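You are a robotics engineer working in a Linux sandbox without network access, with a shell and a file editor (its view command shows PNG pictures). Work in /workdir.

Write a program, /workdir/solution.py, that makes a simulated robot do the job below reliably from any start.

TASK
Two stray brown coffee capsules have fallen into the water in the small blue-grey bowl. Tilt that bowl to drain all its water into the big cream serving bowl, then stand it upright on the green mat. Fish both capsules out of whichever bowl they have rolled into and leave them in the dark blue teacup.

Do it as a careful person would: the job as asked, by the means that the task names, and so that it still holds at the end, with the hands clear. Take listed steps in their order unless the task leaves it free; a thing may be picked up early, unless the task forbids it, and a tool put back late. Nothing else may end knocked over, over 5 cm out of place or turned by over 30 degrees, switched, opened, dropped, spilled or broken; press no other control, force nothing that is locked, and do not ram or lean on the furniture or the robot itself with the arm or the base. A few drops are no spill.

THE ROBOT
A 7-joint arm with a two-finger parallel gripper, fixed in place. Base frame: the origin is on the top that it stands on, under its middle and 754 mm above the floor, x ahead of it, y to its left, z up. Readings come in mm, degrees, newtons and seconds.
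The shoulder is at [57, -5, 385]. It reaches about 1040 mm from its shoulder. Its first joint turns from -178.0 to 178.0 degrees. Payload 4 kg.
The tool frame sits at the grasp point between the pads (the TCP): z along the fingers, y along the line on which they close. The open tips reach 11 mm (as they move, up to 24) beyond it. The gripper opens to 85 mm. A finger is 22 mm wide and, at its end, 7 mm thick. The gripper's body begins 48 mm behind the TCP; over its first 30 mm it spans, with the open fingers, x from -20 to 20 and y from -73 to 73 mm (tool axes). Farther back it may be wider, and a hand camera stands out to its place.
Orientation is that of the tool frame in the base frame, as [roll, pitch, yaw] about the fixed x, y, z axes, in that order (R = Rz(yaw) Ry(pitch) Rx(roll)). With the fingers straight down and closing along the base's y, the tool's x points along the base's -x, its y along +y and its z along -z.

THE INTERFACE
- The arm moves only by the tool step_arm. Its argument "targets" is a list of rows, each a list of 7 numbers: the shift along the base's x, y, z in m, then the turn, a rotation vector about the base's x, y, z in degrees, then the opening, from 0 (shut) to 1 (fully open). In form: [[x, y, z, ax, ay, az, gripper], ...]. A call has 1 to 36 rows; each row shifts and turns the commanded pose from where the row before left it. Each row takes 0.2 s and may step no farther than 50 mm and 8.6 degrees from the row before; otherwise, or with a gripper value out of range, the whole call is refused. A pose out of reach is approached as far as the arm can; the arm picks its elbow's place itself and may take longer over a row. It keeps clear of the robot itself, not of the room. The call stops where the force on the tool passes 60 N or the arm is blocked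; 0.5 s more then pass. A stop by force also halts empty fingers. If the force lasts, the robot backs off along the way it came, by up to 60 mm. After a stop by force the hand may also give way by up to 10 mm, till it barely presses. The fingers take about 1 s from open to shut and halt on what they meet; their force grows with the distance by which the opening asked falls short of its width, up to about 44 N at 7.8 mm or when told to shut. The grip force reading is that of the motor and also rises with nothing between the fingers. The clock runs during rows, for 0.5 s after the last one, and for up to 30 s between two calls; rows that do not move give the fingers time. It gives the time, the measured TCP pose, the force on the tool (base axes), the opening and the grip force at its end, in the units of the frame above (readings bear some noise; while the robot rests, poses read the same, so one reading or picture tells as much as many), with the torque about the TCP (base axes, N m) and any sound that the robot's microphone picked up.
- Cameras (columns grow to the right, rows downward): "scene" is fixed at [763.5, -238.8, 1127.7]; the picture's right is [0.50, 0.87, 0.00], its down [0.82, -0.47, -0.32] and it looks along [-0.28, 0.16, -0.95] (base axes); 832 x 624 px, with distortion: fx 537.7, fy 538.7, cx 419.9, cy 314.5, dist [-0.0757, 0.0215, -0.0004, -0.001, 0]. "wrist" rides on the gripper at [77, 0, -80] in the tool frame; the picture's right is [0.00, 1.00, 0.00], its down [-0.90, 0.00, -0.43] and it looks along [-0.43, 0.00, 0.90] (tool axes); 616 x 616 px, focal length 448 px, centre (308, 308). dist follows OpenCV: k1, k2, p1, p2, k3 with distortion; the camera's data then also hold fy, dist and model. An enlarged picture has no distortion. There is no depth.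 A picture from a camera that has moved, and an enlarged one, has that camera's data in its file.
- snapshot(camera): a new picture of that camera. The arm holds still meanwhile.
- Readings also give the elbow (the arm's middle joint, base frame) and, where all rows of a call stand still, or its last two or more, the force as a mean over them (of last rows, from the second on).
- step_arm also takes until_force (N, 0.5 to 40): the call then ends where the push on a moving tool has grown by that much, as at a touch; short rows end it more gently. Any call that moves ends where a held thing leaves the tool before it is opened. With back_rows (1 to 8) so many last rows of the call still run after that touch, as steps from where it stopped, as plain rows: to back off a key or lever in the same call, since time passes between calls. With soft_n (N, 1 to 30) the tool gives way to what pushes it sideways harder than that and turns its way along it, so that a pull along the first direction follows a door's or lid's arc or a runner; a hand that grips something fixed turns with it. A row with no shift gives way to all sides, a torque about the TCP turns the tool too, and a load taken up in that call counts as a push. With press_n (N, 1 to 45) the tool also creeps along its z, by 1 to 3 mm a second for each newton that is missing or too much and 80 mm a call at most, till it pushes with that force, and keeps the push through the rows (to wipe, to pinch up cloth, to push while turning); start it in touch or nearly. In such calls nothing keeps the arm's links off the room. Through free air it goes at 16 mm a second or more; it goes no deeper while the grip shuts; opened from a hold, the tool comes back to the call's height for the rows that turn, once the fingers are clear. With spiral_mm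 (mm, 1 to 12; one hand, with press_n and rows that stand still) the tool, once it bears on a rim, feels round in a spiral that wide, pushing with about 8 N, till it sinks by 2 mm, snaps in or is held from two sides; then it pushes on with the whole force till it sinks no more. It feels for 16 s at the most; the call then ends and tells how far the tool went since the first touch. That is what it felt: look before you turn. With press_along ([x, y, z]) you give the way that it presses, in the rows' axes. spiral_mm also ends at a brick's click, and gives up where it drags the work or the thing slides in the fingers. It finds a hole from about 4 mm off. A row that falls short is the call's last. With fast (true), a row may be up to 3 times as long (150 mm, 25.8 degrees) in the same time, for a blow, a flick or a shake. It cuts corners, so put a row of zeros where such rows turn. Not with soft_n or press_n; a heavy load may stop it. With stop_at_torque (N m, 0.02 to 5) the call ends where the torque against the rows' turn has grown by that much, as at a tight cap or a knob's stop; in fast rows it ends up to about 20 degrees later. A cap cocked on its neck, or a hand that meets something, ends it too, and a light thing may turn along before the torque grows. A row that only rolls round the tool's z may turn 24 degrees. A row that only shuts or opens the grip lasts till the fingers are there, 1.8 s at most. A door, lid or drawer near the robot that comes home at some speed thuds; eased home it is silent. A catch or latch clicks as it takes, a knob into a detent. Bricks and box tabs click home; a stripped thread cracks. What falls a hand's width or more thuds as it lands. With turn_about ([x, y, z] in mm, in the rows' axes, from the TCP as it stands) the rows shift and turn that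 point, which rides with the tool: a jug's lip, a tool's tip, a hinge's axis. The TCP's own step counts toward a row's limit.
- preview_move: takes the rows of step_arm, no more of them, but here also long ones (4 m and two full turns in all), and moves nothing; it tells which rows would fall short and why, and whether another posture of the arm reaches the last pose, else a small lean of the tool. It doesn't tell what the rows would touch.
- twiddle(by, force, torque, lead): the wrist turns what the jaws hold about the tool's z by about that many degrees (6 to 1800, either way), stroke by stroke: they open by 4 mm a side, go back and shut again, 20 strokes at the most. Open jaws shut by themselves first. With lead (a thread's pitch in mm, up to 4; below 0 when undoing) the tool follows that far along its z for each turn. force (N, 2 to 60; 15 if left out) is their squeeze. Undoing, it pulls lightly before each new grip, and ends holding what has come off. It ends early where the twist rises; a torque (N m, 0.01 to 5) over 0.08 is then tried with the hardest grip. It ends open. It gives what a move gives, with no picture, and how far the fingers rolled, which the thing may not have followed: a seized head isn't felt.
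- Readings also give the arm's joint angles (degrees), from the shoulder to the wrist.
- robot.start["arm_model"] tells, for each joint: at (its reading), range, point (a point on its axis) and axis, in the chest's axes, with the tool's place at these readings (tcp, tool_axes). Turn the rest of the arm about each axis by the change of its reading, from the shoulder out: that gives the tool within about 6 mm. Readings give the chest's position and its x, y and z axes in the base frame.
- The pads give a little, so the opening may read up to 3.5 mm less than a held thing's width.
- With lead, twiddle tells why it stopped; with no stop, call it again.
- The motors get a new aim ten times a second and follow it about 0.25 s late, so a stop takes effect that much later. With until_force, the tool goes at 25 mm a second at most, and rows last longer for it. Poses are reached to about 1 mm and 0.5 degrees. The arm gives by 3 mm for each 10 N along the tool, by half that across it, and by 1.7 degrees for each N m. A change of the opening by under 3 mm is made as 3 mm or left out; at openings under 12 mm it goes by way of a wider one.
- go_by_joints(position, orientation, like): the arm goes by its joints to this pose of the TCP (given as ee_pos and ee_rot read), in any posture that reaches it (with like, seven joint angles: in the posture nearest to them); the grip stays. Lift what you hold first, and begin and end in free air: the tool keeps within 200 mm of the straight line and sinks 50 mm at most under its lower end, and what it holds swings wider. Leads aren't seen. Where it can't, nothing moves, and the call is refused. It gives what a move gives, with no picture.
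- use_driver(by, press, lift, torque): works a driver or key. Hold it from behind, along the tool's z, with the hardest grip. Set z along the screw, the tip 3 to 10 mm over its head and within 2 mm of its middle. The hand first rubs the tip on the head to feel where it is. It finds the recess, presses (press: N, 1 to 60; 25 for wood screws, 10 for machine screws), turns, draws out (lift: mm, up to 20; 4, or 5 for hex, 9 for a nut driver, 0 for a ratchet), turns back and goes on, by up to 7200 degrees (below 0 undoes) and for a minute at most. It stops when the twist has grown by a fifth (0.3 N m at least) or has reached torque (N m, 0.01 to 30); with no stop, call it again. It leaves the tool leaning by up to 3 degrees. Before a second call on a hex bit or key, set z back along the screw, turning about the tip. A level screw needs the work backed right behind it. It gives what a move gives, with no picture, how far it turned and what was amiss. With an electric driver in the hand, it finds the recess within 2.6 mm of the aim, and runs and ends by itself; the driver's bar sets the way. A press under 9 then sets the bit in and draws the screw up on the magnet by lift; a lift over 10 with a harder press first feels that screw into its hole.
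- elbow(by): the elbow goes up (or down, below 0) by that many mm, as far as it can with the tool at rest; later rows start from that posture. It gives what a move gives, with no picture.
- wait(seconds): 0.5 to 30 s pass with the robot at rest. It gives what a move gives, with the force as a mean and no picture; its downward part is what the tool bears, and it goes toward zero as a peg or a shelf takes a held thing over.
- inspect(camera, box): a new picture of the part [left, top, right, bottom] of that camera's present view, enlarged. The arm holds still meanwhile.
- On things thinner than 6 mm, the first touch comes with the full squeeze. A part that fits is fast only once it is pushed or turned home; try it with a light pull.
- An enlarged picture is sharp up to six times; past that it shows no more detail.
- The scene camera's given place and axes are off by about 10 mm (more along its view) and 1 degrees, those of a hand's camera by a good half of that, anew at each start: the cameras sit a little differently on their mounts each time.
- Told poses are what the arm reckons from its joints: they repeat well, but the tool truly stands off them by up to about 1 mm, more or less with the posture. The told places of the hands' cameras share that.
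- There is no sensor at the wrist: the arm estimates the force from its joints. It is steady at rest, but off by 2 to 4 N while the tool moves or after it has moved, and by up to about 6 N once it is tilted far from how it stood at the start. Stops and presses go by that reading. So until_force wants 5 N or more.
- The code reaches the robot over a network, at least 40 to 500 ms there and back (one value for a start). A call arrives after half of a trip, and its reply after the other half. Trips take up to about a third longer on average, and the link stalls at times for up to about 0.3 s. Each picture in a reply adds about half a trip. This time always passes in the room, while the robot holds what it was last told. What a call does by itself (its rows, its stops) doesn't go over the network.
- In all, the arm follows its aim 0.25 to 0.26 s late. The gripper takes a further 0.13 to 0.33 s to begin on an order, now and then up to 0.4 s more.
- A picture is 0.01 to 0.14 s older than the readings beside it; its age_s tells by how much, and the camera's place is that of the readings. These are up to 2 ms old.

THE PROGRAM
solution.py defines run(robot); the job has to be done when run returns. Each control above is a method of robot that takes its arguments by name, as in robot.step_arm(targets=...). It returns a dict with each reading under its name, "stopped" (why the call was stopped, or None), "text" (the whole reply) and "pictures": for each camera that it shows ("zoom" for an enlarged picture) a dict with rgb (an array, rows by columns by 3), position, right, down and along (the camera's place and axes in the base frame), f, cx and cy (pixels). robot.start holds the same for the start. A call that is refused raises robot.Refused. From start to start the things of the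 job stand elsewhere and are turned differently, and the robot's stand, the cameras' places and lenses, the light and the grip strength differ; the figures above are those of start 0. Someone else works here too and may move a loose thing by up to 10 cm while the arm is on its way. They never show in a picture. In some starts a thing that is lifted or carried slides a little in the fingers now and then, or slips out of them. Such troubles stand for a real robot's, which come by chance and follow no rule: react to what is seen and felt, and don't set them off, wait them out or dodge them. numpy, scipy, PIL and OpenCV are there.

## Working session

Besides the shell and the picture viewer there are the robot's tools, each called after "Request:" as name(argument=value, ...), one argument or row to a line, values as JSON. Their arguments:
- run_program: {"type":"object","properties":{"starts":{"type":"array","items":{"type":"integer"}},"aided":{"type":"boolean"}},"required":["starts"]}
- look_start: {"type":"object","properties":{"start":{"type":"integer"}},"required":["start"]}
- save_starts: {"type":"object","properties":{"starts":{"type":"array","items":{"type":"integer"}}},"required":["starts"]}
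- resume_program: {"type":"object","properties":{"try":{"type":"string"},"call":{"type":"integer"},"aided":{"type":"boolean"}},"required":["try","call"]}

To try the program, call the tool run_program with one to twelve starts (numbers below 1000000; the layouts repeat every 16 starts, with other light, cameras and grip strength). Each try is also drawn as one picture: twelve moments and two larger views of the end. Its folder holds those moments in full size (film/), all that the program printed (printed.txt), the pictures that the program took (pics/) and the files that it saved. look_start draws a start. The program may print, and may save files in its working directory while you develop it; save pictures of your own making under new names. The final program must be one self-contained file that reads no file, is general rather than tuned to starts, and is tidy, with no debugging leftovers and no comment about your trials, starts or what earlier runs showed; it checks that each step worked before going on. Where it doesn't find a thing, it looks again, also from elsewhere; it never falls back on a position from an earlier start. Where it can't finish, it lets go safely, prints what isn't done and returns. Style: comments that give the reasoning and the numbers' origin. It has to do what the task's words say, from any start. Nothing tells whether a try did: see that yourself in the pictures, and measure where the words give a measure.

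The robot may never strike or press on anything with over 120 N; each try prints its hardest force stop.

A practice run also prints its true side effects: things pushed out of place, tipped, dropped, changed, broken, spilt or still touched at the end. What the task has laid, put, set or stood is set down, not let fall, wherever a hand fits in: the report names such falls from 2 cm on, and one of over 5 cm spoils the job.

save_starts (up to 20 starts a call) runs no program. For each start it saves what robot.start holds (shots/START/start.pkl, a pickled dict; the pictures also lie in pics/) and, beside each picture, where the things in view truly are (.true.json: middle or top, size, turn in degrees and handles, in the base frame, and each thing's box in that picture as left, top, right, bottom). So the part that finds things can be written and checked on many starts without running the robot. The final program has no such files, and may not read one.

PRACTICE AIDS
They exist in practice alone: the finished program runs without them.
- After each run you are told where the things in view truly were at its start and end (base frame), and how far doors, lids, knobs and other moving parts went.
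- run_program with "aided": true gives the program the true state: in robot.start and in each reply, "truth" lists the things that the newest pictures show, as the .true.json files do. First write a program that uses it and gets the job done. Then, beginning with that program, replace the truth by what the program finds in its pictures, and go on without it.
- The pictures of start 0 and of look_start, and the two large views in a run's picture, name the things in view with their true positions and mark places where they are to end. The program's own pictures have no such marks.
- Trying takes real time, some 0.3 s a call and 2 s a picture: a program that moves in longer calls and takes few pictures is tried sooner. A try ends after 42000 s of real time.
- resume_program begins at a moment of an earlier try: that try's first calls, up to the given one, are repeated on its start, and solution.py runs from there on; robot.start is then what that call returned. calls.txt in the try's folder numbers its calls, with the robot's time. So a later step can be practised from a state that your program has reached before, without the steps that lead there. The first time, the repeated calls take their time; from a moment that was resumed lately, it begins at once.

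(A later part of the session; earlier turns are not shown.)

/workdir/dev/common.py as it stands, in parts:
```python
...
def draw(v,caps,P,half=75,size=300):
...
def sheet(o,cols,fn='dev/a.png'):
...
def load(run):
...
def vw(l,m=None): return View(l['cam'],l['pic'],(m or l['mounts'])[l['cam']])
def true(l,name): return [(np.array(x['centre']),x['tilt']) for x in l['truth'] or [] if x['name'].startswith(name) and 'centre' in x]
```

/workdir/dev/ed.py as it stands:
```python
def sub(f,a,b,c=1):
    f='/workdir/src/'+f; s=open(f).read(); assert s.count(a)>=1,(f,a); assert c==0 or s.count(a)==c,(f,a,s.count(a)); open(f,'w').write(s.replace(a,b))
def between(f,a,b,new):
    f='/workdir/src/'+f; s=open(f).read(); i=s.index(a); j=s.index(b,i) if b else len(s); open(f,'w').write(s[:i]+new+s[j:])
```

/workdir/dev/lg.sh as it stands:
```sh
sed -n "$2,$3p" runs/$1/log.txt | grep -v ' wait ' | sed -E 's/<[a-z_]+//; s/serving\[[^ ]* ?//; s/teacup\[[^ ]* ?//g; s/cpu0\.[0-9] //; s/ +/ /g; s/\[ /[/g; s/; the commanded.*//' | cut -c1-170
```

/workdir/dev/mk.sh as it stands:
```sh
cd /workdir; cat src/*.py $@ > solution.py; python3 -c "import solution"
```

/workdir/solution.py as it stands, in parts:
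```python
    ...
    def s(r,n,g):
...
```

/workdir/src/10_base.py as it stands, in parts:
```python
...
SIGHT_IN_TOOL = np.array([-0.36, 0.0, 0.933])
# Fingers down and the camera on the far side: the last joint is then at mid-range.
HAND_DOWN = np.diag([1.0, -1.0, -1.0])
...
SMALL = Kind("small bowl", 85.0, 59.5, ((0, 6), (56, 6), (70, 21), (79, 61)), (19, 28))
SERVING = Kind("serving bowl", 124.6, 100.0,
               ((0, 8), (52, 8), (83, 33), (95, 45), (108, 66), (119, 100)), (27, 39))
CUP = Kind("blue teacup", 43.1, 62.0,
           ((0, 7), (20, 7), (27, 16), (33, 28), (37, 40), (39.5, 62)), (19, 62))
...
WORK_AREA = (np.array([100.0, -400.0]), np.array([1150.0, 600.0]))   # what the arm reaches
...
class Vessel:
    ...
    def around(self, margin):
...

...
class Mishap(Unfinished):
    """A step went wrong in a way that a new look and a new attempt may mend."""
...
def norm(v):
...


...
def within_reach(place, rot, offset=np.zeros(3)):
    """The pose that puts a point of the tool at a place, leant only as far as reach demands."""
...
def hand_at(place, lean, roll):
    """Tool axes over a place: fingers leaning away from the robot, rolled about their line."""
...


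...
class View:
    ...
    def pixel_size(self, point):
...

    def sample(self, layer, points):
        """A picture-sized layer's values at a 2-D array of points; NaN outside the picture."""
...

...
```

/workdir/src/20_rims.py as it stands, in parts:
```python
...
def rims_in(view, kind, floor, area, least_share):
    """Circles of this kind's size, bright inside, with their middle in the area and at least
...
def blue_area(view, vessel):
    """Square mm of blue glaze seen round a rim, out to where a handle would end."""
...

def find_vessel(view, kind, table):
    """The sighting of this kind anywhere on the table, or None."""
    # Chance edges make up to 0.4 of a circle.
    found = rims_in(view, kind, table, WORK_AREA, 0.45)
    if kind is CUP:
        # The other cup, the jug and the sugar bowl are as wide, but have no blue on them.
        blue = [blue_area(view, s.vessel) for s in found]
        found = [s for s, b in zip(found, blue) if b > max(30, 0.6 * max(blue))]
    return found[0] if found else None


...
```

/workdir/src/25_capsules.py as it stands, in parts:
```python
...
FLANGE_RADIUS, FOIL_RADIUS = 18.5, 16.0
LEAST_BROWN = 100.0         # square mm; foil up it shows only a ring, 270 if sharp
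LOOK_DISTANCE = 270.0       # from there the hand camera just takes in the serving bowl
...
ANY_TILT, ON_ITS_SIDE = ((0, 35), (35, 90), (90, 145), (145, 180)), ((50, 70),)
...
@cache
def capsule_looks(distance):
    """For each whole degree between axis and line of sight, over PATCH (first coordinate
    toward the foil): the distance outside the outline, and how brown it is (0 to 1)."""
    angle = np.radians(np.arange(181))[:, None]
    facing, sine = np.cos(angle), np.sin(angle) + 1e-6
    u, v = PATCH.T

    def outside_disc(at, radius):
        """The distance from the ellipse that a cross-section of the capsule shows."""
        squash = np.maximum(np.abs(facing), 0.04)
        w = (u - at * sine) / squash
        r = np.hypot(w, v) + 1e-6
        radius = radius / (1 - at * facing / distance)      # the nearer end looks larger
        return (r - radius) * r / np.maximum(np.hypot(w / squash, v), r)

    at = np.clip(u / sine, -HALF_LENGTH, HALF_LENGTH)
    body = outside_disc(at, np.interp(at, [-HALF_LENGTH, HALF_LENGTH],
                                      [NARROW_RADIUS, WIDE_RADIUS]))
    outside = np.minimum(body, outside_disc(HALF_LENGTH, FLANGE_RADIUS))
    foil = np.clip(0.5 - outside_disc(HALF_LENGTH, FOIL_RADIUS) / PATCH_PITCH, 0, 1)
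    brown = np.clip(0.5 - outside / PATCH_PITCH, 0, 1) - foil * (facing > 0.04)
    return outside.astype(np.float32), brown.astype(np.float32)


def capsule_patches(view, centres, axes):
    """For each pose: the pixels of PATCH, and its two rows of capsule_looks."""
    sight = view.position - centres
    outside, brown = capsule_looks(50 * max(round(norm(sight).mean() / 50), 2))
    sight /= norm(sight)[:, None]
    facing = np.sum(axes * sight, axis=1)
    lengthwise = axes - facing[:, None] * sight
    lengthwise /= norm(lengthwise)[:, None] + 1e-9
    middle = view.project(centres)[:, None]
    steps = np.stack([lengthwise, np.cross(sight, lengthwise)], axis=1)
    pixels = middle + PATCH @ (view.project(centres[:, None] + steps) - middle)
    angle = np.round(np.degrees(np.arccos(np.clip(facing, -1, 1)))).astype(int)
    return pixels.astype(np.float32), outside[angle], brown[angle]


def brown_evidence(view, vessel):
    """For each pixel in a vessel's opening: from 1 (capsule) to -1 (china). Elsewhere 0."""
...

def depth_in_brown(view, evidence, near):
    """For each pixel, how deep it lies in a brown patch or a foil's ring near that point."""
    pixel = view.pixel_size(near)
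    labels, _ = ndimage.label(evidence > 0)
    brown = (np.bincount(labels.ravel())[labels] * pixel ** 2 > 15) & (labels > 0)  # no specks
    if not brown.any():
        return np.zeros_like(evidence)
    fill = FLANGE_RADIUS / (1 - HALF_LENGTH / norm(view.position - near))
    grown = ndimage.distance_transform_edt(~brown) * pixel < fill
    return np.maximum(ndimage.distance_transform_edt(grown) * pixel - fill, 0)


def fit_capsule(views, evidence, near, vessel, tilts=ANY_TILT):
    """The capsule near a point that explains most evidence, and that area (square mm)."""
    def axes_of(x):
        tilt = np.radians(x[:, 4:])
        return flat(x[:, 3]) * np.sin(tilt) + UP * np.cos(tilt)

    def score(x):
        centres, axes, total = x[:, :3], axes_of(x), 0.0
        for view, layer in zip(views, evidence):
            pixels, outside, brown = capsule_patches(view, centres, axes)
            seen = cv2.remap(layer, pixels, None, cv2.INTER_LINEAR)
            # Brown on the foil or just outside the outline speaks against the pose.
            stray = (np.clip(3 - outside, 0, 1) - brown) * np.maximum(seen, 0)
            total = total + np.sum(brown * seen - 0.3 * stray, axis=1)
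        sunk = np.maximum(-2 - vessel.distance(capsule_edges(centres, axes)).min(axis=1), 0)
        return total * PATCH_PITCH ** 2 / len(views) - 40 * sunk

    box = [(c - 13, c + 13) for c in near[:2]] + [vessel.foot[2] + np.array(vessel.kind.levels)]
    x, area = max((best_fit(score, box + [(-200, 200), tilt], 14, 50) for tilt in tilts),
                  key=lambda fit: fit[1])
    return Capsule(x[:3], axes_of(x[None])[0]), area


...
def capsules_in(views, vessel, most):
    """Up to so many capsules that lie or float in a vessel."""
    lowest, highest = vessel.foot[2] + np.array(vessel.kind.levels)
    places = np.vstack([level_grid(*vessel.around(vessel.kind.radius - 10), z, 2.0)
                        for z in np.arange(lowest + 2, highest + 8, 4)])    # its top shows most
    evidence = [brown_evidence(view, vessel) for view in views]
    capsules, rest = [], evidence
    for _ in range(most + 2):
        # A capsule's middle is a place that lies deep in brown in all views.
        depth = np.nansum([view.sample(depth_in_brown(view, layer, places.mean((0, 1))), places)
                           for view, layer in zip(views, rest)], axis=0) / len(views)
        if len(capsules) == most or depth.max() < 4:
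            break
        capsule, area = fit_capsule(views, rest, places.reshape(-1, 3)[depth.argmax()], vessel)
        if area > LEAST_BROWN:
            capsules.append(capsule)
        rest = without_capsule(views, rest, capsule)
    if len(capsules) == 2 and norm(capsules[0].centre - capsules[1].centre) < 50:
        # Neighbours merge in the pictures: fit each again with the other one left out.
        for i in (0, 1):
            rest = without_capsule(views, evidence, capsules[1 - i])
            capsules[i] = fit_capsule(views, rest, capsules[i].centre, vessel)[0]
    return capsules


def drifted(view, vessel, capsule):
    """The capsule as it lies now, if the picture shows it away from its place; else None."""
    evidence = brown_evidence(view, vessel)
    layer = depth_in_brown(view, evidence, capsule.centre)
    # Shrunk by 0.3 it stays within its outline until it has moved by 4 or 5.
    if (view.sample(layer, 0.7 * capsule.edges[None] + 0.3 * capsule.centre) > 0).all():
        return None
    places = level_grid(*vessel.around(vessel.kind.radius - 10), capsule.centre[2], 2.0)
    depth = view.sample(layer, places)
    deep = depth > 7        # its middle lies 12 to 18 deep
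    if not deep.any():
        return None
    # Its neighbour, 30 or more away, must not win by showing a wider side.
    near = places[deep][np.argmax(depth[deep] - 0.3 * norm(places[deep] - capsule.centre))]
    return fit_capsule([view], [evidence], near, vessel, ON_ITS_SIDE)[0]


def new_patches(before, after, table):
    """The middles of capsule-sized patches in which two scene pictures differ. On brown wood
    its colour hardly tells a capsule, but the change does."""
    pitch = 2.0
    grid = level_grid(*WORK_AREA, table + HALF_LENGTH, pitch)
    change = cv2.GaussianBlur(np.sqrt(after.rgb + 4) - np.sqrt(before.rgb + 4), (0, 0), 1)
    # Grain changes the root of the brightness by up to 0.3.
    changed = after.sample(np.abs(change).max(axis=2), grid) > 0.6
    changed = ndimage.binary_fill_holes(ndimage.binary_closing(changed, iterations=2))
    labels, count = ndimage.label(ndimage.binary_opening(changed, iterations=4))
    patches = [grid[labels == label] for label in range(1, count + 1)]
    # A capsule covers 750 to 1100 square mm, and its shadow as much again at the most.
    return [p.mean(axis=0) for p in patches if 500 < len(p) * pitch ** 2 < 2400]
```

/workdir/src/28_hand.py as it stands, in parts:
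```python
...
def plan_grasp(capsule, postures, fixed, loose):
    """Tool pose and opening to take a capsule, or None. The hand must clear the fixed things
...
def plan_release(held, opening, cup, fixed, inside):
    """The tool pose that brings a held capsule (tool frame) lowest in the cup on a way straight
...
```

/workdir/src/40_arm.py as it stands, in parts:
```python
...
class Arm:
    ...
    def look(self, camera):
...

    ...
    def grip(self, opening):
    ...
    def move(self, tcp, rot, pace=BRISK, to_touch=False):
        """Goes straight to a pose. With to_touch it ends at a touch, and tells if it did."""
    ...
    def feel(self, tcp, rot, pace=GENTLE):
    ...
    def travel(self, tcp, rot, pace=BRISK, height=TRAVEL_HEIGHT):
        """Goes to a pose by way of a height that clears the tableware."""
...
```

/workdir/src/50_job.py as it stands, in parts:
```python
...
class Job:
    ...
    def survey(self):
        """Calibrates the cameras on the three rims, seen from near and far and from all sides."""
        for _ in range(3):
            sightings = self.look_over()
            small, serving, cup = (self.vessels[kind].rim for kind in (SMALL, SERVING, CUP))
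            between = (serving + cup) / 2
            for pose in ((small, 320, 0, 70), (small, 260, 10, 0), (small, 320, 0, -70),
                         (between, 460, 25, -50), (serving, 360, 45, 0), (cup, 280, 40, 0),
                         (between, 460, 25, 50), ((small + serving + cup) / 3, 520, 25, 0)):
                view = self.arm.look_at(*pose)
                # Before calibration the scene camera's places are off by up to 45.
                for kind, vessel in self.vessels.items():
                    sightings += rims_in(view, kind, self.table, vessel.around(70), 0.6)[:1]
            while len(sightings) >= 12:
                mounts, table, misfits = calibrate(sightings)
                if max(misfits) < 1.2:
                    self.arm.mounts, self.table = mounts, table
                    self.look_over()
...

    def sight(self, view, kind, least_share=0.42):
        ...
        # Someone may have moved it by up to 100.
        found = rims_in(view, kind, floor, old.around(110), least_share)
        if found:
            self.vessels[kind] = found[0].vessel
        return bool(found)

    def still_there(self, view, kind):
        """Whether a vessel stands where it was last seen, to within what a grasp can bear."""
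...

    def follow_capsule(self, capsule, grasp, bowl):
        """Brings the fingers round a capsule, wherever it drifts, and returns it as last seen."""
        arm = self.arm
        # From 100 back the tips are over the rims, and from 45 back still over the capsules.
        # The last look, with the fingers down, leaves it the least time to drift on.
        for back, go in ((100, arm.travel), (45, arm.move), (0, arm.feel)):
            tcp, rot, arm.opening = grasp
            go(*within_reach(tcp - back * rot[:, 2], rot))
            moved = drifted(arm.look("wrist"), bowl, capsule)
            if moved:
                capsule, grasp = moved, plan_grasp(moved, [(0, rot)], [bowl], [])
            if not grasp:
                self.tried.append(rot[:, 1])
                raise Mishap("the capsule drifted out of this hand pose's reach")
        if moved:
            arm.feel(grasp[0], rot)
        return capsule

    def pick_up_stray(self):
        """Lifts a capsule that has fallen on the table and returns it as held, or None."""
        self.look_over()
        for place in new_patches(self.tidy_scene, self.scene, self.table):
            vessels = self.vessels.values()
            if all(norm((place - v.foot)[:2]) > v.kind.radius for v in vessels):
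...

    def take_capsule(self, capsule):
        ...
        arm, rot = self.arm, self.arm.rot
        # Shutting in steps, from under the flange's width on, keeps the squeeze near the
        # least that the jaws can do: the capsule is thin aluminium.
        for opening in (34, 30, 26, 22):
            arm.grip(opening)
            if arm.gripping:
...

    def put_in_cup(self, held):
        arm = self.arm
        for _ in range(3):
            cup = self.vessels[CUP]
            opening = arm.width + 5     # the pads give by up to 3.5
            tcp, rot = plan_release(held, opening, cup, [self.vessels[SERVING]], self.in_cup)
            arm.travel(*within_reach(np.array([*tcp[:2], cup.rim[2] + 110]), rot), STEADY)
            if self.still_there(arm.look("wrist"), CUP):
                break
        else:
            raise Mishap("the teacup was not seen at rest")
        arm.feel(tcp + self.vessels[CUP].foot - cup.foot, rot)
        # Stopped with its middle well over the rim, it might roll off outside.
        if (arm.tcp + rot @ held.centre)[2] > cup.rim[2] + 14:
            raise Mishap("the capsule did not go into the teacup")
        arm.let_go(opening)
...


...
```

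```bash
cd /workdir && cat > /tmp/e.py <<'E'
exec(open('/workdir/dev/ed.py').read())
f='25_capsules.py'
sub(f,"def capsule_looks(distance):","def capsule_looks():")
sub(f,"radius = radius / (1 - at * facing / distance)      #","radius = radius / (1 - at * facing / LOOK_DISTANCE)     #")
sub(f,'''    outside, brown = capsule_looks(50 * max(round(norm(sight).mean() / 50), 2))
''','')
sub(f,'''    return pixels.astype(np.float32), outside''','''    outside, brown = capsule_looks()
    return pixels.astype(np.float32), outside''')
between(f,"def depth_in_brown(","def fit_capsule(",'''def depth_in_brown(view, evidence, points):
    """How deep each of a 2-D array of points looks to lie in a brown patch or a foil's ring."""
    pixel = view.pixel_size(points.mean(axis=(0, 1)))
    labels, _ = ndimage.label(evidence > 0)
    brown = (np.bincount(labels.ravel())[labels] * pixel ** 2 > 15) & (labels > 0)  # no specks
    if not brown.any():
        return np.zeros(points.shape[:2])
    grown = ndimage.distance_transform_edt(~brown) * pixel < FLANGE_RADIUS
    depth = np.maximum(ndimage.distance_transform_edt(grown) * pixel - FLANGE_RADIUS, 0)
    return np.nan_to_num(view.sample(depth, points))


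''')
sub(f,"near, vessel, tilts","near, vessel, span=13, tilts")
sub(f,"(c - 13, c + 13)","(c - span, c + span)")
between(f,"        depth = np.nansum([view","        if len(capsules) == most",'''        depth = np.mean([depth_in_brown(*pair, places) for pair in zip(views, rest)], axis=0)
''')
between(f,"def drifted(","def new_patches(",'''def lies_there(view, vessel, capsule):
    """Whether a picture is brown where the capsule should be. Shifted by a third of its
    width, 9 or so, it gives a mean evidence of 0.3."""
    pixels, _, brown = capsule_patches(view, capsule.centre[None], capsule.axis[None])
    seen = cv2.remap(brown_evidence(view, vessel), pixels, None, cv2.INTER_LINEAR)
    return np.average(seen, weights=brown) > 0.3


def track_capsule(view, vessel, capsule):
    """A floating capsule's new pose, by a search that is quick, for it drifts on meanwhile."""
    found, area = fit_capsule([view], [brown_evidence(view, vessel)], capsule.centre, vessel,
                              35, ON_ITS_SIDE)
    return found if area > LEAST_BROWN else capsule


''')
f='50_job.py'
between(f,"    def follow_capsule(","    def pick_up_stray(",'''    def follow_capsule(self, capsule, grasp, bowl):
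        """Brings the fingers round a capsule, wherever it drifts, and returns it as last seen."""
        arm, drifting = self.arm, False
        # From 100 back the tips are over the rims, and from 45 back still over the capsules.
        # The last look, with the fingers down, leaves it the least time to drift on.
        for back, go in ((100, arm.travel), (45, arm.move), (0, arm.feel)):
            tcp, rot, arm.opening = grasp
            go(*within_reach(tcp - back * rot[:, 2], rot))
            if back == 0 and not drifting:
                return capsule
            view = arm.look("wrist")
            drifting = drifting or not lies_there(view, bowl, capsule)
            if drifting:
                if back == 100 and not self.still_there(view, bowl.kind):
                    raise Mishap(f"the {bowl.kind.name} was moved")
                capsule = track_capsule(view, bowl, capsule)
                grasp = plan_grasp(capsule, [(0, rot)], [bowl], [])
                if not grasp:
                    raise Mishap("the capsule drifted to where the hand had no room")
        arm.feel(grasp[0], rot)
        return capsule

''')
between(f,"        # Shutting in steps","            arm.grip(opening)",'''        # At 26 the squeeze on its body, 30 wide, is mild, and fingers that slip off the flange
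        # still catch it. Its narrow end needs 22.
        for opening in (26, 22):
''')
between(f,"    def put_in_cup(","        # Stopped with its middle",'''    def put_in_cup(self, held):
        arm = self.arm
        for _ in range(3):
            rim = self.vessels[CUP].rim
            arm.travel(*within_reach(rim, hand_at(rim, 0, 0), PAST_THE_LOAD), STEADY)
            if self.still_there(arm.look("wrist"), CUP):
                break
        else:
            raise Mishap("the teacup was not seen at rest")
        cup = self.vessels[CUP]
        opening = arm.width + 5     # the pads give by up to 3.5
        tcp, rot = plan_release(held, opening, cup, [self.vessels[SERVING]], self.in_cup)
        arm.move(*within_reach(np.array([*tcp[:2], cup.rim[2] + 65]), rot), STEADY)
        arm.feel(tcp, rot)
''')
sub(f,"sightings += rims_in(view, kind, self.table, vessel.around(70), 0.6)[:1]","""if found := find_vessel(view, kind, self.table, vessel.around(70), 0.6):
                        sightings.append(found)""")
sub(f,'''        found = rims_in(view, kind, floor, old.around(110), least_share)
        if found:
            self.vessels[kind] = found[0].vessel''','''        found = find_vessel(view, kind, floor, old.around(110), least_share)
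        if found:
            self.vessels[kind] = found.vessel''')
f='20_rims.py'
between(f,"def find_vessel(","    if kind is CUP",'''def find_vessel(view, kind, floor, area=WORK_AREA, least_share=0.45):
    """The best sighting of this kind, or None. Chance edges make up to 0.4 of a circle."""
    found = rims_in(view, kind, floor, area, least_share)
''')
sub(f,'''        blue = [blue_area(view, s.vessel) for s in found]
''','''        blue = [blue_area(view, s.vessel) for s in found]
''')
f='10_base.py'
sub(f,'''# Fingers down and''','''PAST_THE_LOAD = np.array([30.0, 0.0, 150.0])    # a held capsule hides no part of a cup there
# Fingers down and''')
E
python3 /tmp/e.py; cat dev/t1.py; cat > dev/t15.py <<'E'
exec(open('dev/common.py').read())
for run in [r.split('/')[1] for p in sys.argv[1:] for r in sorted(glob.glob(f'runs/{p}*/log.pkl'))]:
    L=load(run)
    for i,l in enumerate(L[:50]):
        if l['name'].startswith(('follow','hover<take')) and L[i-1]['name'].startswith('look_into'):
            ves=min((l['V'][SMALL],l['V'][SERVING]),key=lambda x:norm(x.foot-l['p']))
            t0=time.process_time(); F=rims_in(vw(l),ves.kind,ves.foot[2],ves.around(110),0.2)
            print(run,i,ves.kind.name,[(round(float(norm(s.vessel.foot-ves.foot)),1),round(s.share,2)) for s in F],round(time.process_time()-t0,2))
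E
python3 dev/t15.py 013 014
```

```text
exec(open('dev/common.py').read())
for s in range(20):
    st=pickle.load(open(f'shots/{s}/start.pkl','rb')); v=View('scene',st['pictures']['scene'],Z6)
    T=json.load(open(glob.glob(f'shots/{s}/**/*scene*.true.json',recursive=True)[0])); T=T['things'] if isinstance(T,dict) else T
    c=[x for x in T if x['name']=='teacup'][0]['centre']
    R=rims_in(v,CUP,-5,WORK_AREA,.45)
    print(s,[(round(norm(r.vessel.foot[:2]-c[:2])),round(r.share,2),round(blue_area(v,r.vessel))) for r in R if blue_area(v,r.vessel)>0 or norm(r.vessel.foot[:2]-c[:2])<60],[round(f.share,2) if (f:=find_vessel(v,k,-5)) else None for k in (SMALL,SERVING)],find_mat(v,-5) is not None)
013_start10 32 serving bowl [(0.3, 0.31)] 0.1
013_start10 40 serving bowl [(2.1, 0.28)] 0.1
013_start2 26 serving bowl [(0.8, 0.29)] 0.1
013_start2 34 serving bowl [(0.6, 0.36)] 0.1
013_start5 26 serving bowl [(2.5, 0.23)] 0.09
013_start5 34 serving bowl [(1.1, 0.2)] 0.09
013_start7 23 small bowl [(0.7, 0.78), (26.7, 0.22)] 0.09
013_start7 31 serving bowl [(0.8, 0.37)] 0.09
014_start0 23 serving bowl [(0.7, 0.27)] 0.09
014_start0 29 serving bowl [] 0.09
014_start0 39 serving bowl [(0.9, 0.31)] 0.09
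014_start11 23 serving bowl [(1.1, 0.34)] 0.09
014_start11 33 serving bowl [(0.7, 0.35)] 0.09
014_start11 39 serving bowl [(1.1, 0.34)] 0.09
014_start11 45 serving bowl [(0.9, 0.34)] 0.09
014_start12 23 serving bowl [(0.4, 0.29)] 0.1
014_start12 33 serving bowl [(0.7, 0.28)] 0.09
014_start12 42 serving bowl [(0.8, 0.33)] 0.09
014_start7 23 serving bowl [(1.3, 0.25)] 0.09
014_start7 33 serving bowl [(1.2, 0.32)] 0.09
```

```bash
cd /workdir && cat > /tmp/e.py <<'E'
exec(open('/workdir/dev/ed.py').read())
f='50_job.py'
between(f,"        for back, go in ((100","                capsule = track_capsule",'''        for back, go in ((100, arm.travel), (45, arm.feel), (0, arm.feel)):
            tcp, rot, arm.opening = grasp
            touched = go(*within_reach(tcp - back * rot[:, 2], rot))
            if touched and norm(tcp - arm.tcp) > 8:
                self.tried.append(rot[:, 1])
                raise Mishap("the hand met something on its way to the capsule")
            if touched or back == 0 and not drifting:
                return capsule
            view = arm.look("wrist")
            drifting = drifting or not lies_there(view, bowl, capsule)
            if drifting:
''')
E
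python3 /tmp/e.py; python3 dev/t1.py | head -3; sh dev/mk.sh dev/hook.py
```

```text
0 [(10, 1.0, 117)] [1.0, 1.0] True
1 [(31, 1.0, 196)] [1.0, 0.98] True
2 [(10, 1.0, 87)] [1.0, 1.0] True
```

Request:
run_program(
  starts=[11,13,14,15,1,4,6,9],
  aided=true,
)

```text
start 11: the program ran to its end; ended at 260 s after 136 calls; force stops 0; side effects: none; picture: runs/016_start11/film.png
truly, at the start (base frame, mm): washing-up bowl middle [420.0, -21.0, 25.0], turned -1.0 degrees; serving bowl middle [690.0, -16.0, 44.0], turned -1.0 degrees; table mat top [290.0, 231.0, 0.0], turned -1.0 degrees; coffee capsule middle [440.0, -22.0, 28.0], turned -24.0 degrees; teacup middle [777.0, 182.0, 25.0], turned -160.0 degrees; coffee capsule middle [400.0, -21.0, 28.0], turned -15.0 degrees; wine glass middle [203.0, 403.0, 73.0], turned -1.0 degrees; clip jar clasp middle [338.0, 408.0, 58.0], turned to 0.0 degrees (shut 0.0, open 140.0); wine glass middle [214.0, 498.0, 73.0], turned -1.0 degrees; clip jar lid middle [339.0, 456.0, 60.0], turned to -0.0 degrees (shut 0.0, open 215.0); clip jar middle [339.0, 456.0, 23.0], turned 89.0 degrees; water jug middle [509.0, 462.0, 99.0], turned -11.0 degrees; table mat middle [290.0, 231.0, -3.0], turned -1.0 degrees; teacup middle [496.0, 308.0, 25.0], turned -31.0 degrees; candle snuffer middle [122.0, 286.0, 16.0], turned 87.0 degrees
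truly, at the end (base frame, mm): washing-up bowl middle [290.0, 236.0, 31.0], turned -85.0 degrees; serving bowl middle [690.0, -16.0, 44.0], turned -1.0 degrees; table mat top [290.0, 231.0, 0.0], turned -1.0 degrees; coffee capsule middle [803.0, 195.0, 37.0], turned 130.0 degrees; teacup middle [777.0, 182.0, 25.0], turned -160.0 degrees; coffee capsule middle [785.0, 184.0, 17.0], turned -26.0 degrees
truly, parts that move: clip jar clasp turns from 0 (shut) to 140 (open) degrees: 0 at the start, 0 to 0 on the way, 0 at the end; clip jar lid turns from 0 (shut) to 215 (open) degrees: -0 at the start, -0 to -0 on the way, -0 at the end

start 13: the program ran to its end; ended at 232 s after 139 calls; force stops 0; side effects: none; picture: runs/016_start13/film.png
truly, at the start (base frame, mm): washing-up bowl middle [448.0, -22.0, 28.0], turned 1.0 degrees; serving bowl middle [717.0, -7.0, 47.0], turned 1.0 degrees; table mat top [308.0, 225.0, 3.0], turned 1.0 degrees; coffee capsule middle [468.0, -22.0, 29.0], turned -21.0 degrees; teacup middle [773.0, 198.0, 28.0], turned -114.0 degrees; coffee capsule middle [427.0, -23.0, 29.0], turned -19.0 degrees
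truly, at the end (base frame, mm): washing-up bowl middle [310.0, 225.0, 34.0], turned -87.0 degrees; serving bowl middle [717.0, -7.0, 47.0], turned 1.0 degrees; table mat top [308.0, 225.0, 3.0], turned 1.0 degrees; coffee capsule middle [776.0, 201.0, 18.0], turned 32.0 degrees; teacup middle [773.0, 198.0, 28.0], turned -114.0 degrees; coffee capsule middle [767.0, 210.0, 46.0], turned 110.0 degrees
truly, parts that move: clip jar clasp turns from 0 (shut) to 140 (open) degrees: 0 at the start, 0 to 0 on the way, 0 at the end

start 14: the program ran to its end; ended at 292 s after 138 calls; force stops 0; side effects: none; picture: runs/016_start14/film.png
truly, at the start (base frame, mm): washing-up bowl middle [458.0, -21.0, 27.0], turned -1.0 degrees; serving bowl middle [728.0, -17.0, 46.0], turned -1.0 degrees; table mat top [328.0, 231.0, 2.0], turned -1.0 degrees; coffee capsule middle [478.0, -22.0, 28.0], turned -24.0 degrees; teacup middle [802.0, 185.0, 27.0], turned -33.0 degrees; coffee capsule middle [438.0, -21.0, 28.0], turned -21.0 degrees; blueberry middle [519.0, 152.0, 6.0], turned 159.0 degrees; redcurrant middle [543.0, 151.0, 5.0], turned -161.0 degrees; blueberry middle [532.0, 172.0, 6.0], turned -121.0 degrees; blueberry middle [556.0, 172.0, 6.0], turned -1.0 degrees; redcurrant middle [508.0, 173.0, 5.0], turned 119.0 degrees; berry dish middle [532.0, 172.0, 7.0], turned -1.0 degrees; blueberry middle [520.0, 193.0, 6.0], turned 79.0 degrees; redcurrant middle [544.0, 193.0, 5.0], turned 39.0 degrees; teaspoon middle [632.0, 195.0, 3.0], turned 89.0 degrees; teaspoon middle [677.0, 194.0, 3.0], turned 93.0 degrees
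truly, at the end (base frame, mm): washing-up bowl middle [332.0, 233.0, 33.0], turned -89.0 degrees; serving bowl middle [728.0, -17.0, 46.0], turned -1.0 degrees; table mat top [328.0, 231.0, 2.0], turned -1.0 degrees; coffee capsule middle [776.0, 182.0, 40.0], turned -37.0 degrees; teacup middle [802.0, 185.0, 27.0], turned -33.0 degrees; coffee capsule middle [790.0, 197.0, 19.0], turned -67.0 degrees
truly, parts that move: clip jar clasp turns from 0 (shut) to 140 (open) degrees: 0 at the start, 0 to 0 on the way, 0 at the end; clip jar lid turns from 0 (shut) to 215 (open) degrees: -0 at the start, -0 to -0 on the way, -0 at the end

start 15: the program ran to its end; ended at 183 s after 96 calls; force stops 0; side effects: none; picture: runs/016_start15/film.png
truly, at the start (base frame, mm): washing-up bowl middle [416.0, -13.0, 26.0], turned -3.0 degrees; serving bowl middle [686.0, -15.0, 45.0], turned -3.0 degrees; table mat top [292.0, 243.0, 1.0], turned -3.0 degrees; coffee capsule middle [435.0, -14.0, 29.0], turned -26.0 degrees; teacup middle [767.0, 172.0, 26.0], turned 171.0 degrees; coffee capsule middle [395.0, -12.0, 29.0], turned -21.0 degrees
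truly, at the end (base frame, mm): washing-up bowl middle [293.0, 248.0, 32.0], turned -84.0 degrees; serving bowl middle [686.0, -15.0, 45.0], turned -3.0 degrees; table mat top [292.0, 243.0, 1.0], turned -3.0 degrees; coffee capsule middle [296.0, 291.0, 21.0], turned 180.0 degrees; teacup middle [767.0, 172.0, 26.0], turned 171.0 degrees; coffee capsule middle [289.0, 305.0, 48.0], turned -132.0 degrees; sugar bowl lid middle [771.0, 317.0, 71.0], turned -3.0 degrees; sugar bowl middle [771.0, 317.0, 28.0], turned -3.0 degrees; teaspoon middle [640.0, 197.0, 3.0], turned 91.0 degrees; teaspoon middle [595.0, 199.0, 3.0], turned 87.0 degrees; milk jug middle [642.0, 347.0, 45.0], turned -23.0 degrees; napkin middle [961.0, 214.0, -3.0], its own corners [[861.0, 111.0, -4.0], [867.0, 111.0, -3.0], [865.0, 119.0, -2.0], [862.0, 122.0, 0.0]], 26% lying open; teapot lid middle [920.0, 434.0, 124.0], turned -13.0 degrees; blueberry middle [518.0, 178.0, 6.0], turned -3.0 degrees; redcurrant middle [507.0, 199.0, 5.0], turned 37.0 degrees; teapot middle [916.0, 435.0, 55.0], turned -13.0 degrees
truly, parts that move: clip jar clasp turns from 0 (shut) to 140 (open) degrees: 0 at the start, 0 to 0 on the way, 0 at the end; clip jar lid turns from 0 (shut) to 215 (open) degrees: -0 at the start, -0 to -0 on the way, -0 at the end
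Stopped, as a capsule was not found. Not done: putting both capsules into the teacup.

start 1: the program ran to its end; ended at 263 s after 152 calls; force stops 0; side effects: none; picture: runs/016_start1/film.png
truly, at the start (base frame, mm): washing-up bowl middle [434.0, -60.0, 22.0], turned -5.0 degrees; serving bowl middle [713.0, -116.0, 42.0], turned -180.0 degrees; table mat top [320.0, 200.0, -2.0], turned -5.0 degrees; coffee capsule middle [454.0, -62.0, 22.0], turned -28.0 degrees; teacup middle [771.0, 123.0, 23.0], turned -55.0 degrees; coffee capsule middle [414.0, -59.0, 22.0], turned -24.0 degrees
truly, at the end (base frame, mm): washing-up bowl middle [322.0, 207.0, 28.0], turned -94.0 degrees; serving bowl middle [713.0, -116.0, 42.0], turned -180.0 degrees; table mat top [320.0, 200.0, -2.0], turned -5.0 degrees; coffee capsule middle [779.0, 142.0, 33.0], turned 41.0 degrees; teacup middle [769.0, 122.0, 23.0], turned -55.0 degrees; coffee capsule middle [760.0, 129.0, 14.0], turned -104.0 degrees
truly, parts that move: clip jar clasp turns from 0 (shut) to 140 (open) degrees: 0 at the start, 0 to 0 on the way, 0 at the end; clip jar lid turns from 0 (shut) to 215 (open) degrees: -0 at the start, -0 to -0 on the way, -0 at the end
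While draining the small bowl: the small bowl slid down in the fingers.

start 4: the program ran to its end; ended at 357 s after 176 calls; force stops 0; side effects: none; picture: runs/016_start4/film.png
truly, at the start (base frame, mm): washing-up bowl middle [480.0, 39.0, 30.0], turned 7.0 degrees; serving bowl middle [876.0, 72.0, 49.0], turned 8.0 degrees; table mat top [317.0, 272.0, 5.0], turned 7.0 degrees; coffee capsule middle [500.0, 41.0, 30.0], turned -16.0 degrees; teacup middle [760.0, 252.0, 30.0], turned 6.0 degrees; coffee capsule middle [460.0, 36.0, 30.0], turned -12.0 degrees
truly, at the end (base frame, mm): washing-up bowl middle [319.0, 273.0, 36.0], turned -83.0 degrees; serving bowl middle [876.0, 72.0, 49.0], turned 8.0 degrees; table mat top [317.0, 272.0, 5.0], turned 7.0 degrees; coffee capsule middle [750.0, 250.0, 21.0], turned -124.0 degrees; teacup middle [760.0, 252.0, 30.0], turned 6.0 degrees; coffee capsule middle [768.0, 260.0, 44.0], turned 17.0 degrees; teaspoon middle [669.0, 282.0, 6.0], turned 101.0 degrees; sugar bowl lid middle [778.0, 420.0, 75.0], turned 7.0 degrees; teaspoon middle [624.0, 277.0, 6.0], turned 97.0 degrees; sugar bowl middle [778.0, 420.0, 32.0], turned 7.0 degrees; milk jug middle [646.0, 430.0, 49.0], turned -13.0 degrees; blueberry middle [551.0, 243.0, 9.0], turned 7.0 degrees; redcurrant middle [542.0, 221.0, 8.0], turned -153.0 degrees; redcurrant middle [537.0, 263.0, 8.0], turned 47.0 degrees; blueberry middle [527.0, 241.0, 9.0], turned -113.0 degrees; berry dish middle [527.0, 241.0, 10.0], turned 7.0 degrees
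truly, parts that move: clip jar clasp turns from 0 (shut) to 140 (open) degrees: 0 at the start, 0 to 0 on the way, 0 at the end; clip jar lid turns from 0 (shut) to 215 (open) degrees: -0 at the start, -0 to -0 on the way, -0 at the end
While putting both capsules into the teacup: the capsule was not seen in the teacup.
Stopped, as a capsule was not found. Not done: putting both capsules into the teacup.

start 6: the program ran to its end; ended at 268 s after 136 calls; force stops 0; side effects: none; picture: runs/016_start6/film.png
truly, at the start (base frame, mm): washing-up bowl middle [422.0, 39.0, 26.0], turned 4.0 degrees; serving bowl middle [719.0, 50.0, 46.0], turned 179.0 degrees; table mat top [271.0, 280.0, 2.0], turned 4.0 degrees; coffee capsule middle [441.0, 40.0, 32.0], turned -13.0 degrees; teacup middle [722.0, 296.0, 27.0], turned 3.0 degrees; coffee capsule middle [402.0, 38.0, 32.0], turned 6.0 degrees; wine glass middle [171.0, 444.0, 75.0], turned 4.0 degrees; clip jar clasp middle [305.0, 461.0, 60.0], turned to 0.0 degrees (shut 0.0, open 140.0)
truly, at the end (base frame, mm): washing-up bowl middle [273.0, 279.0, 32.0], turned -77.0 degrees; serving bowl middle [719.0, 50.0, 46.0], turned 179.0 degrees; table mat top [271.0, 280.0, 2.0], turned 4.0 degrees; coffee capsule middle [723.0, 308.0, 40.0], turned 124.0 degrees; teacup middle [722.0, 296.0, 27.0], turned 3.0 degrees; coffee capsule middle [713.0, 290.0, 18.0], turned -82.0 degrees
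truly, parts that move: clip jar clasp turns from 0 (shut) to 140 (open) degrees: 0 at the start, 0 to 0 on the way, 0 at the end; clip jar lid turns from 0 (shut) to 215 (open) degrees: -0 at the start, -0 to -0 on the way, -0 at the end

start 9: the program ran to its end; ended at 315 s after 153 calls; force stops 0; side effects: coffee capsule on the floor; spilled 238 ml or g; something was spilt; picture: runs/016_start9/film.png
truly, at the start (base frame, mm): washing-up bowl middle [477.0, 15.0, 26.0], turned 0.0 degrees; serving bowl middle [747.0, 25.0, 46.0], turned 0.0 degrees; table mat top [342.0, 264.0, 2.0], turned 0.0 degrees; coffee capsule middle [497.0, 14.0, 33.0], turned -22.0 degrees; teacup middle [838.0, 238.0, 27.0], turned -153.0 degrees; coffee capsule middle [457.0, 14.0, 33.0], turned 8.0 degrees; clip jar clasp middle [387.0, 442.0, 59.0], turned to 0.0 degrees (shut 0.0, open 140.0); water jug middle [557.0, 500.0, 101.0], turned -10.0 degrees; clip jar lid middle [387.0, 491.0, 61.0], turned to -0.0 degrees (shut 0.0, open 215.0); wine glass middle [252.0, 434.0, 75.0], turned 0.0 degrees; teacup middle [547.0, 345.0, 27.0], turned -30.0 degrees; blueberry middle [535.0, 230.0, 6.0], turned 80.0 degrees; table mat middle [342.0, 264.0, -1.0], turned 0.0 degrees; wine glass middle [262.0, 529.0, 75.0], turned 0.0 degrees; clip jar middle [387.0, 490.0, 25.0], turned 90.0 degrees; redcurrant middle [523.0, 210.0, 5.0], turned 120.0 degrees
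truly, at the end (base frame, mm): washing-up bowl middle [346.0, 264.0, 32.0], turned -113.0 degrees; serving bowl middle [747.0, 25.0, 46.0], turned 0.0 degrees; coffee capsule middle [848.0, 242.0, 18.0], turned -55.0 degrees; teacup middle [838.0, 238.0, 27.0], turned -153.0 degrees; sugar bowl lid middle [817.0, 360.0, 72.0], turned 0.0 degrees; sugar bowl middle [817.0, 360.0, 28.0], turned 0.0 degrees; teaspoon middle [692.0, 235.0, 3.0], turned 94.0 degrees; milk jug middle [687.0, 385.0, 46.0], turned -20.0 degrees; teaspoon middle [647.0, 235.0, 3.0], turned 90.0 degrees; napkin middle [1012.0, 266.0, -3.0], its own corners [[916.0, 159.0, -4.0], [923.0, 159.0, -3.0], [920.0, 167.0, -2.0], [917.0, 170.0, 0.0]], 26% lying open; teapot lid middle [960.0, 484.0, 125.0], turned -10.0 degrees; blueberry middle [577.0, 233.0, 6.0], turned -151.0 degrees; redcurrant middle [578.0, 188.0, 5.0], turned -38.0 degrees; redcurrant middle [570.0, 244.0, 5.0], turned -145.0 degrees; blueberry middle [571.0, 210.0, 6.0], turned 0.0 degrees; teapot middle [957.0, 485.0, 55.0], turned -10.0 degrees
truly, parts that move: clip jar clasp turns from 0 (shut) to 140 (open) degrees: 0 at the start, 0 to 0 on the way, 0 at the end; clip jar lid turns from 0 (shut) to 215 (open) degrees: -0 at the start, -0 to -0 on the way, -0 at the end
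While draining the small bowl: it slipped out of the fingers.
Stopped, as a capsule was not found. Not done: putting both capsules into the teacup.
```

```bash
cd /workdir; sh dev/lg.sh 016_start9 30 52 | sed -E 's/ q\[[^]]*\]//'; sh dev/lg.sh 016_start15 50 74 | grep PIC;  sh dev/lg.sh 016_start4 100 176 | grep PIC | sed -E 's/washing\[[^ ]* ?//'; cat > dev/t16.py <<'E'
exec(open('dev/common.py').read())
o=[]
for run,i,k in (('016_start15',20,SMALL),('016_start4',37,CUP)):
    L=load(run); V=[vw(x) for x in L[i:i+3]]; ves=L[i+2]['V'][k]; C=capsules_in(V,ves,2); tr=true(L[i+2],'coffee'); print([(c.centre,c.axis) for c in C],tr,ves.foot)
    P=np.mean([t[0] for t in tr],axis=0)
    o+=[draw(v,C,P,60,300) for v in V]
    v=V[2]; e=brown_evidence(v,ves); v.picture=dict(v.picture,rgb=np.dstack([(e*127+128).astype('u1')]*3)); o.append(draw(v,[],P,60,300))
sheet(o,4)
E
python3 dev/t16.py
```

```text
30 take_bowl step 2 t62 [474.3 108.3 111.7] [166 0 2] F[-1.2 1.4 0.3] ask34 w34.0 f0.1 
31 take_bowl PIC#10 wrist washing[477,15,26]/0 coffee [497,14,33]/66 coffee [457,14,33]/64
32 take_bowl step 6 t66 [474.7 92.3 44. ] [167 0 2] F[-0.8 1.5 -0.2] ask34 w34.0 f0.0 
33 take_bowl step 1 t68 [473.9 91.8 44.1] [167 0 2] F[-3.1 2.5 0.4] ask0 w4.0 f37.1 
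34 take_bowl step 6 t70 [475.3 91.8 58.7] [166 0 2] F[-0.5 1.1 -7.7] ask0 w4.0 f36.8 
35 carry step 10 t73 [475. 91.7 175. ] [167 0 2] F[-1.7 1. 0. ] ask0 w0.0 f16.4 stopped in row 10: the held thing left the tool
36 carry step 2 t74 [475.1 91.6 174.9] [166 0 2] F[-1.6 1. 0.3] ask0 w0.0 f31.8 
37 free_hand step 1 t76 [475.2 91.6 174.9] [166 0 2] F[-1.6 0.9 0.3] ask34 w34.0 f0.1 
38 free_hand step 1 t77 [474.7 93.1 181.7] [166 0 2] F[-2. 0. -0.2] ask34 w34.0 f0.1 
39 take_bowl step 1 t78 [474.5 109.1 180. ] [166 0 2] F[-2. 1.2 0.2] ask34 w34.0 f0.0 
40 take_bowl step 2 t80 [474. 108.8 110.4] [166 0 2] F[-1.1 0.8 -0.1] ask34 w34.0 f0.1 
41 take_bowl PIC#11 wrist washing[473,98,26]/0 coffee [442,78,18]/77 coffee [-594,9,-739]/78
42 take_bowl step 2 t82 [473.4 110. 179.5] [166 0 2] F[-0.6 2. -0.2] ask34 w34.0 f0.0 
43 take_bowl step 3 t84 [451. 191. 179.4] [166 0 13] F[-1.6 1. 1.3] ask34 w34.0 f0.1 
44 take_bowl step 2 t86 [452.2 190.6 110.8] [167 0 13] F[-0.5 1.5 -0.9] ask34 w34.0 f0.0 
45 take_bowl PIC#12 wrist washing[473,98,26]/0 coffee [442,78,18]/77 coffee [-594,9,-739]/78 
46 take_bowl step 6 t90 [455. 174.8 42.8] [167 0 13] F[-0.8 3.1 -0.4] ask34 w34.0 f0.1 
47 take_bowl step 1 t92 [454.9 174.5 43. ] [166 0 13] F[0.2 1.9 0.3] ask0 w4.0 f36.8 
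48 take_bowl step 6 t94 [455.3 175. 57.6] [167 0 13] F[-1.5 1.3 -6.4] ask0 w4.0 f36.6 
49 carry step 10 t97 [454.7 174.7 172.6] [167 0 13] F[-0.5 1.1 -4.6] ask0 w4.0 f36.9 
50 check_hold PIC#13 scene washing[469,98,154]/1 coffee [438,81,146]/73 
51 check_hold PIC#14 wrist washing[469,98,154]/1 coffee [435,82,145]/76 
52 tilt_bowl step 22 t104 [703.6 124.5 176.5] [166 0 67] F[-0.6 2.3 -4.8] ask0 w4.0 f36.5 
52 check_hold PIC#15 scene washing[720,48,167]/1 coffee [694,13,156]/1 coffee [692,-3,183]/1
53 check_hold PIC#16 wrist washing[719,48,167]/1 coffee [694,13,157]/1 coffee [692,-3,184]/1
56 check_hold PIC#17 scene washing[294,242,162]/1 coffee [295,285,150]/1 coffee [288,300,177]/1 
57 check_hold PIC#18 wrist washing[294,242,162]/1 coffee [295,285,150]/1 coffee [288,300,177]/1 
65 overviews PIC#19 scene washing[293,248,32]/0 coffee [296,291,21]/0 coffee [289,305,48]/0
68 look_into PIC#20 wrist washing[293,248,32]/0 coffee [296,291,21]/0 coffee [289,305,48]/0
71 look_into PIC#21 wrist washing[293,248,32]/0 coffee [296,291,21]/0 coffee [289,305,48]/0
74 look_into PIC#22 wrist washing[293,248,32]/0 coffee [296,291,21]/0 coffee [289,305,48]/0
102 look_into PIC#29 wrist coffee [750,250,21]/78 coffee [854,120,32]/119
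105 look_into PIC#30 wrist coffee [750,250,21]/78 coffee [854,120,32]/119
108 look_into PIC#31 wrist coffee [750,250,21]/78 coffee [854,120,32]/119
111 look_into PIC#32 wrist coffee [750,250,21]/78 coffee [854,120,32]/119
114 look_into PIC#33 wrist coffee [750,250,21]/78 coffee [854,120,32]/119
117 look_into PIC#34 wrist coffee [750,250,21]/78 coffee [854,120,32]/119
121 follow_capsule PIC#35 wrist coffee [750,250,21]/78 coffee [854,120,32]/119
123 follow_capsule PIC#36 wrist coffee [750,250,21]/78 coffee [854,120,32]/119
129 put_in_cup PIC#37 wrist coffee [750,250,21]/78 coffee [713,239,195]/120
137 look_into PIC#38 wrist coffee [750,250,21]/78 coffee [768,260,44]/155
140 look_into PIC#39 wrist coffee [750,250,21]/78 coffee [768,260,44]/155
143 look_into PIC#40 wrist coffee [750,250,21]/78 coffee [768,260,44]/155
147 look_into PIC#41 wrist coffee [750,250,21]/78 coffee [768,260,44]/155
150 look_into PIC#42 wrist coffee [750,250,21]/78 coffee [768,260,44]/155
153 look_into PIC#43 wrist coffee [750,250,21]/78 coffee [768,260,44]/155
156 look_into PIC#44 wrist coffee [750,250,21]/78 coffee [768,260,44]/155 
159 look_into PIC#45 wrist coffee [750,250,21]/78 coffee [768,260,44]/155 
162 look_into PIC#46 wrist coffee [750,250,21]/78 coffee [768,260,44]/155 
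166 overviews PIC#47 scene coffee [750,250,21]/78 coffee [768,260,44]/155
169 look_into PIC#48 wrist coffee [750,250,21]/78 coffee [768,260,44]/155
172 look_into PIC#49 wrist coffee [750,250,21]/78 coffee [768,260,44]/155
175 look_into PIC#50 wrist coffee [750,250,21]/78 coffee [768,260,44]/155
[] [(array([296., 291.,  21.]), 0), (array([289., 305.,  48.]), 0)] [291.4 248.1  -4.5]
[(array([753. , 251.8,  22.2]), array([-0.9, -0.3,  0. ]))] [(array([750., 250.,  21.]), 78), (array([768., 260.,  44.]), 155)] [747.9 251.   -1.2]
```

View /workdir/dev/a.png

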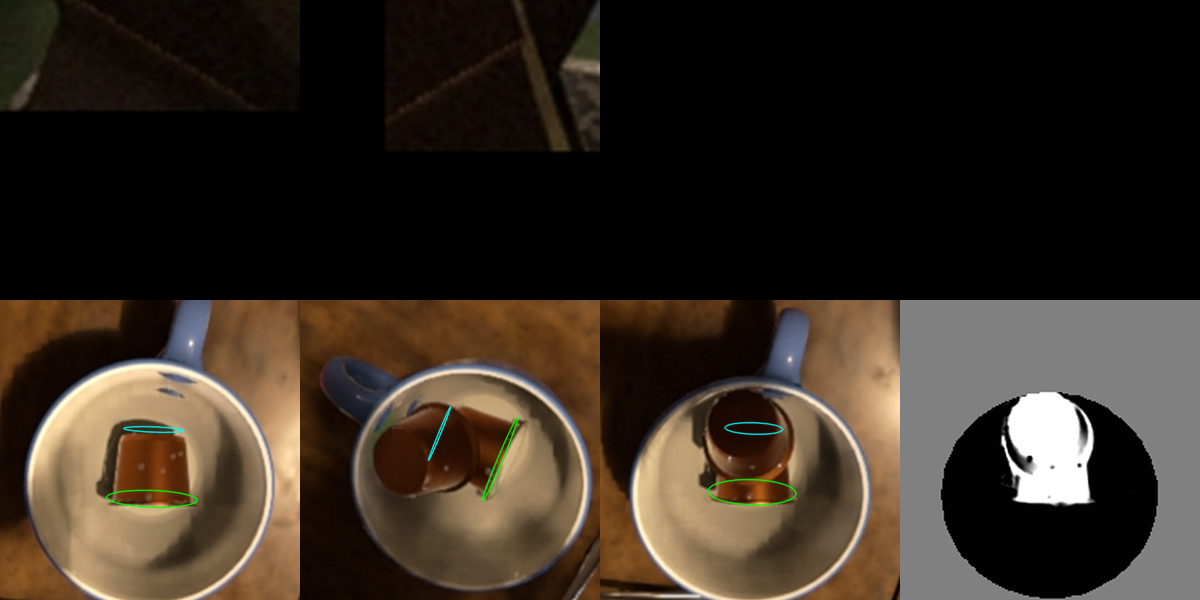

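```bash
cd /workdir && sed -i "s/'016_start15',20/'016_start15',23/; s/'016_start4',37/'016_start4',38/" dev/t16.py && python3 dev/t16.py
```

```text
[] [(array([296., 291.,  21.]), 0), (array([289., 305.,  48.]), 0)] [293.5 247.7   1.5]
[(array([766. , 259. ,  38.5]), array([-0.5, -0.3, -0.8]))] [(array([750., 250.,  21.]), 78), (array([768., 260.,  44.]), 155)] [748.1 250.9  -1.2]
```

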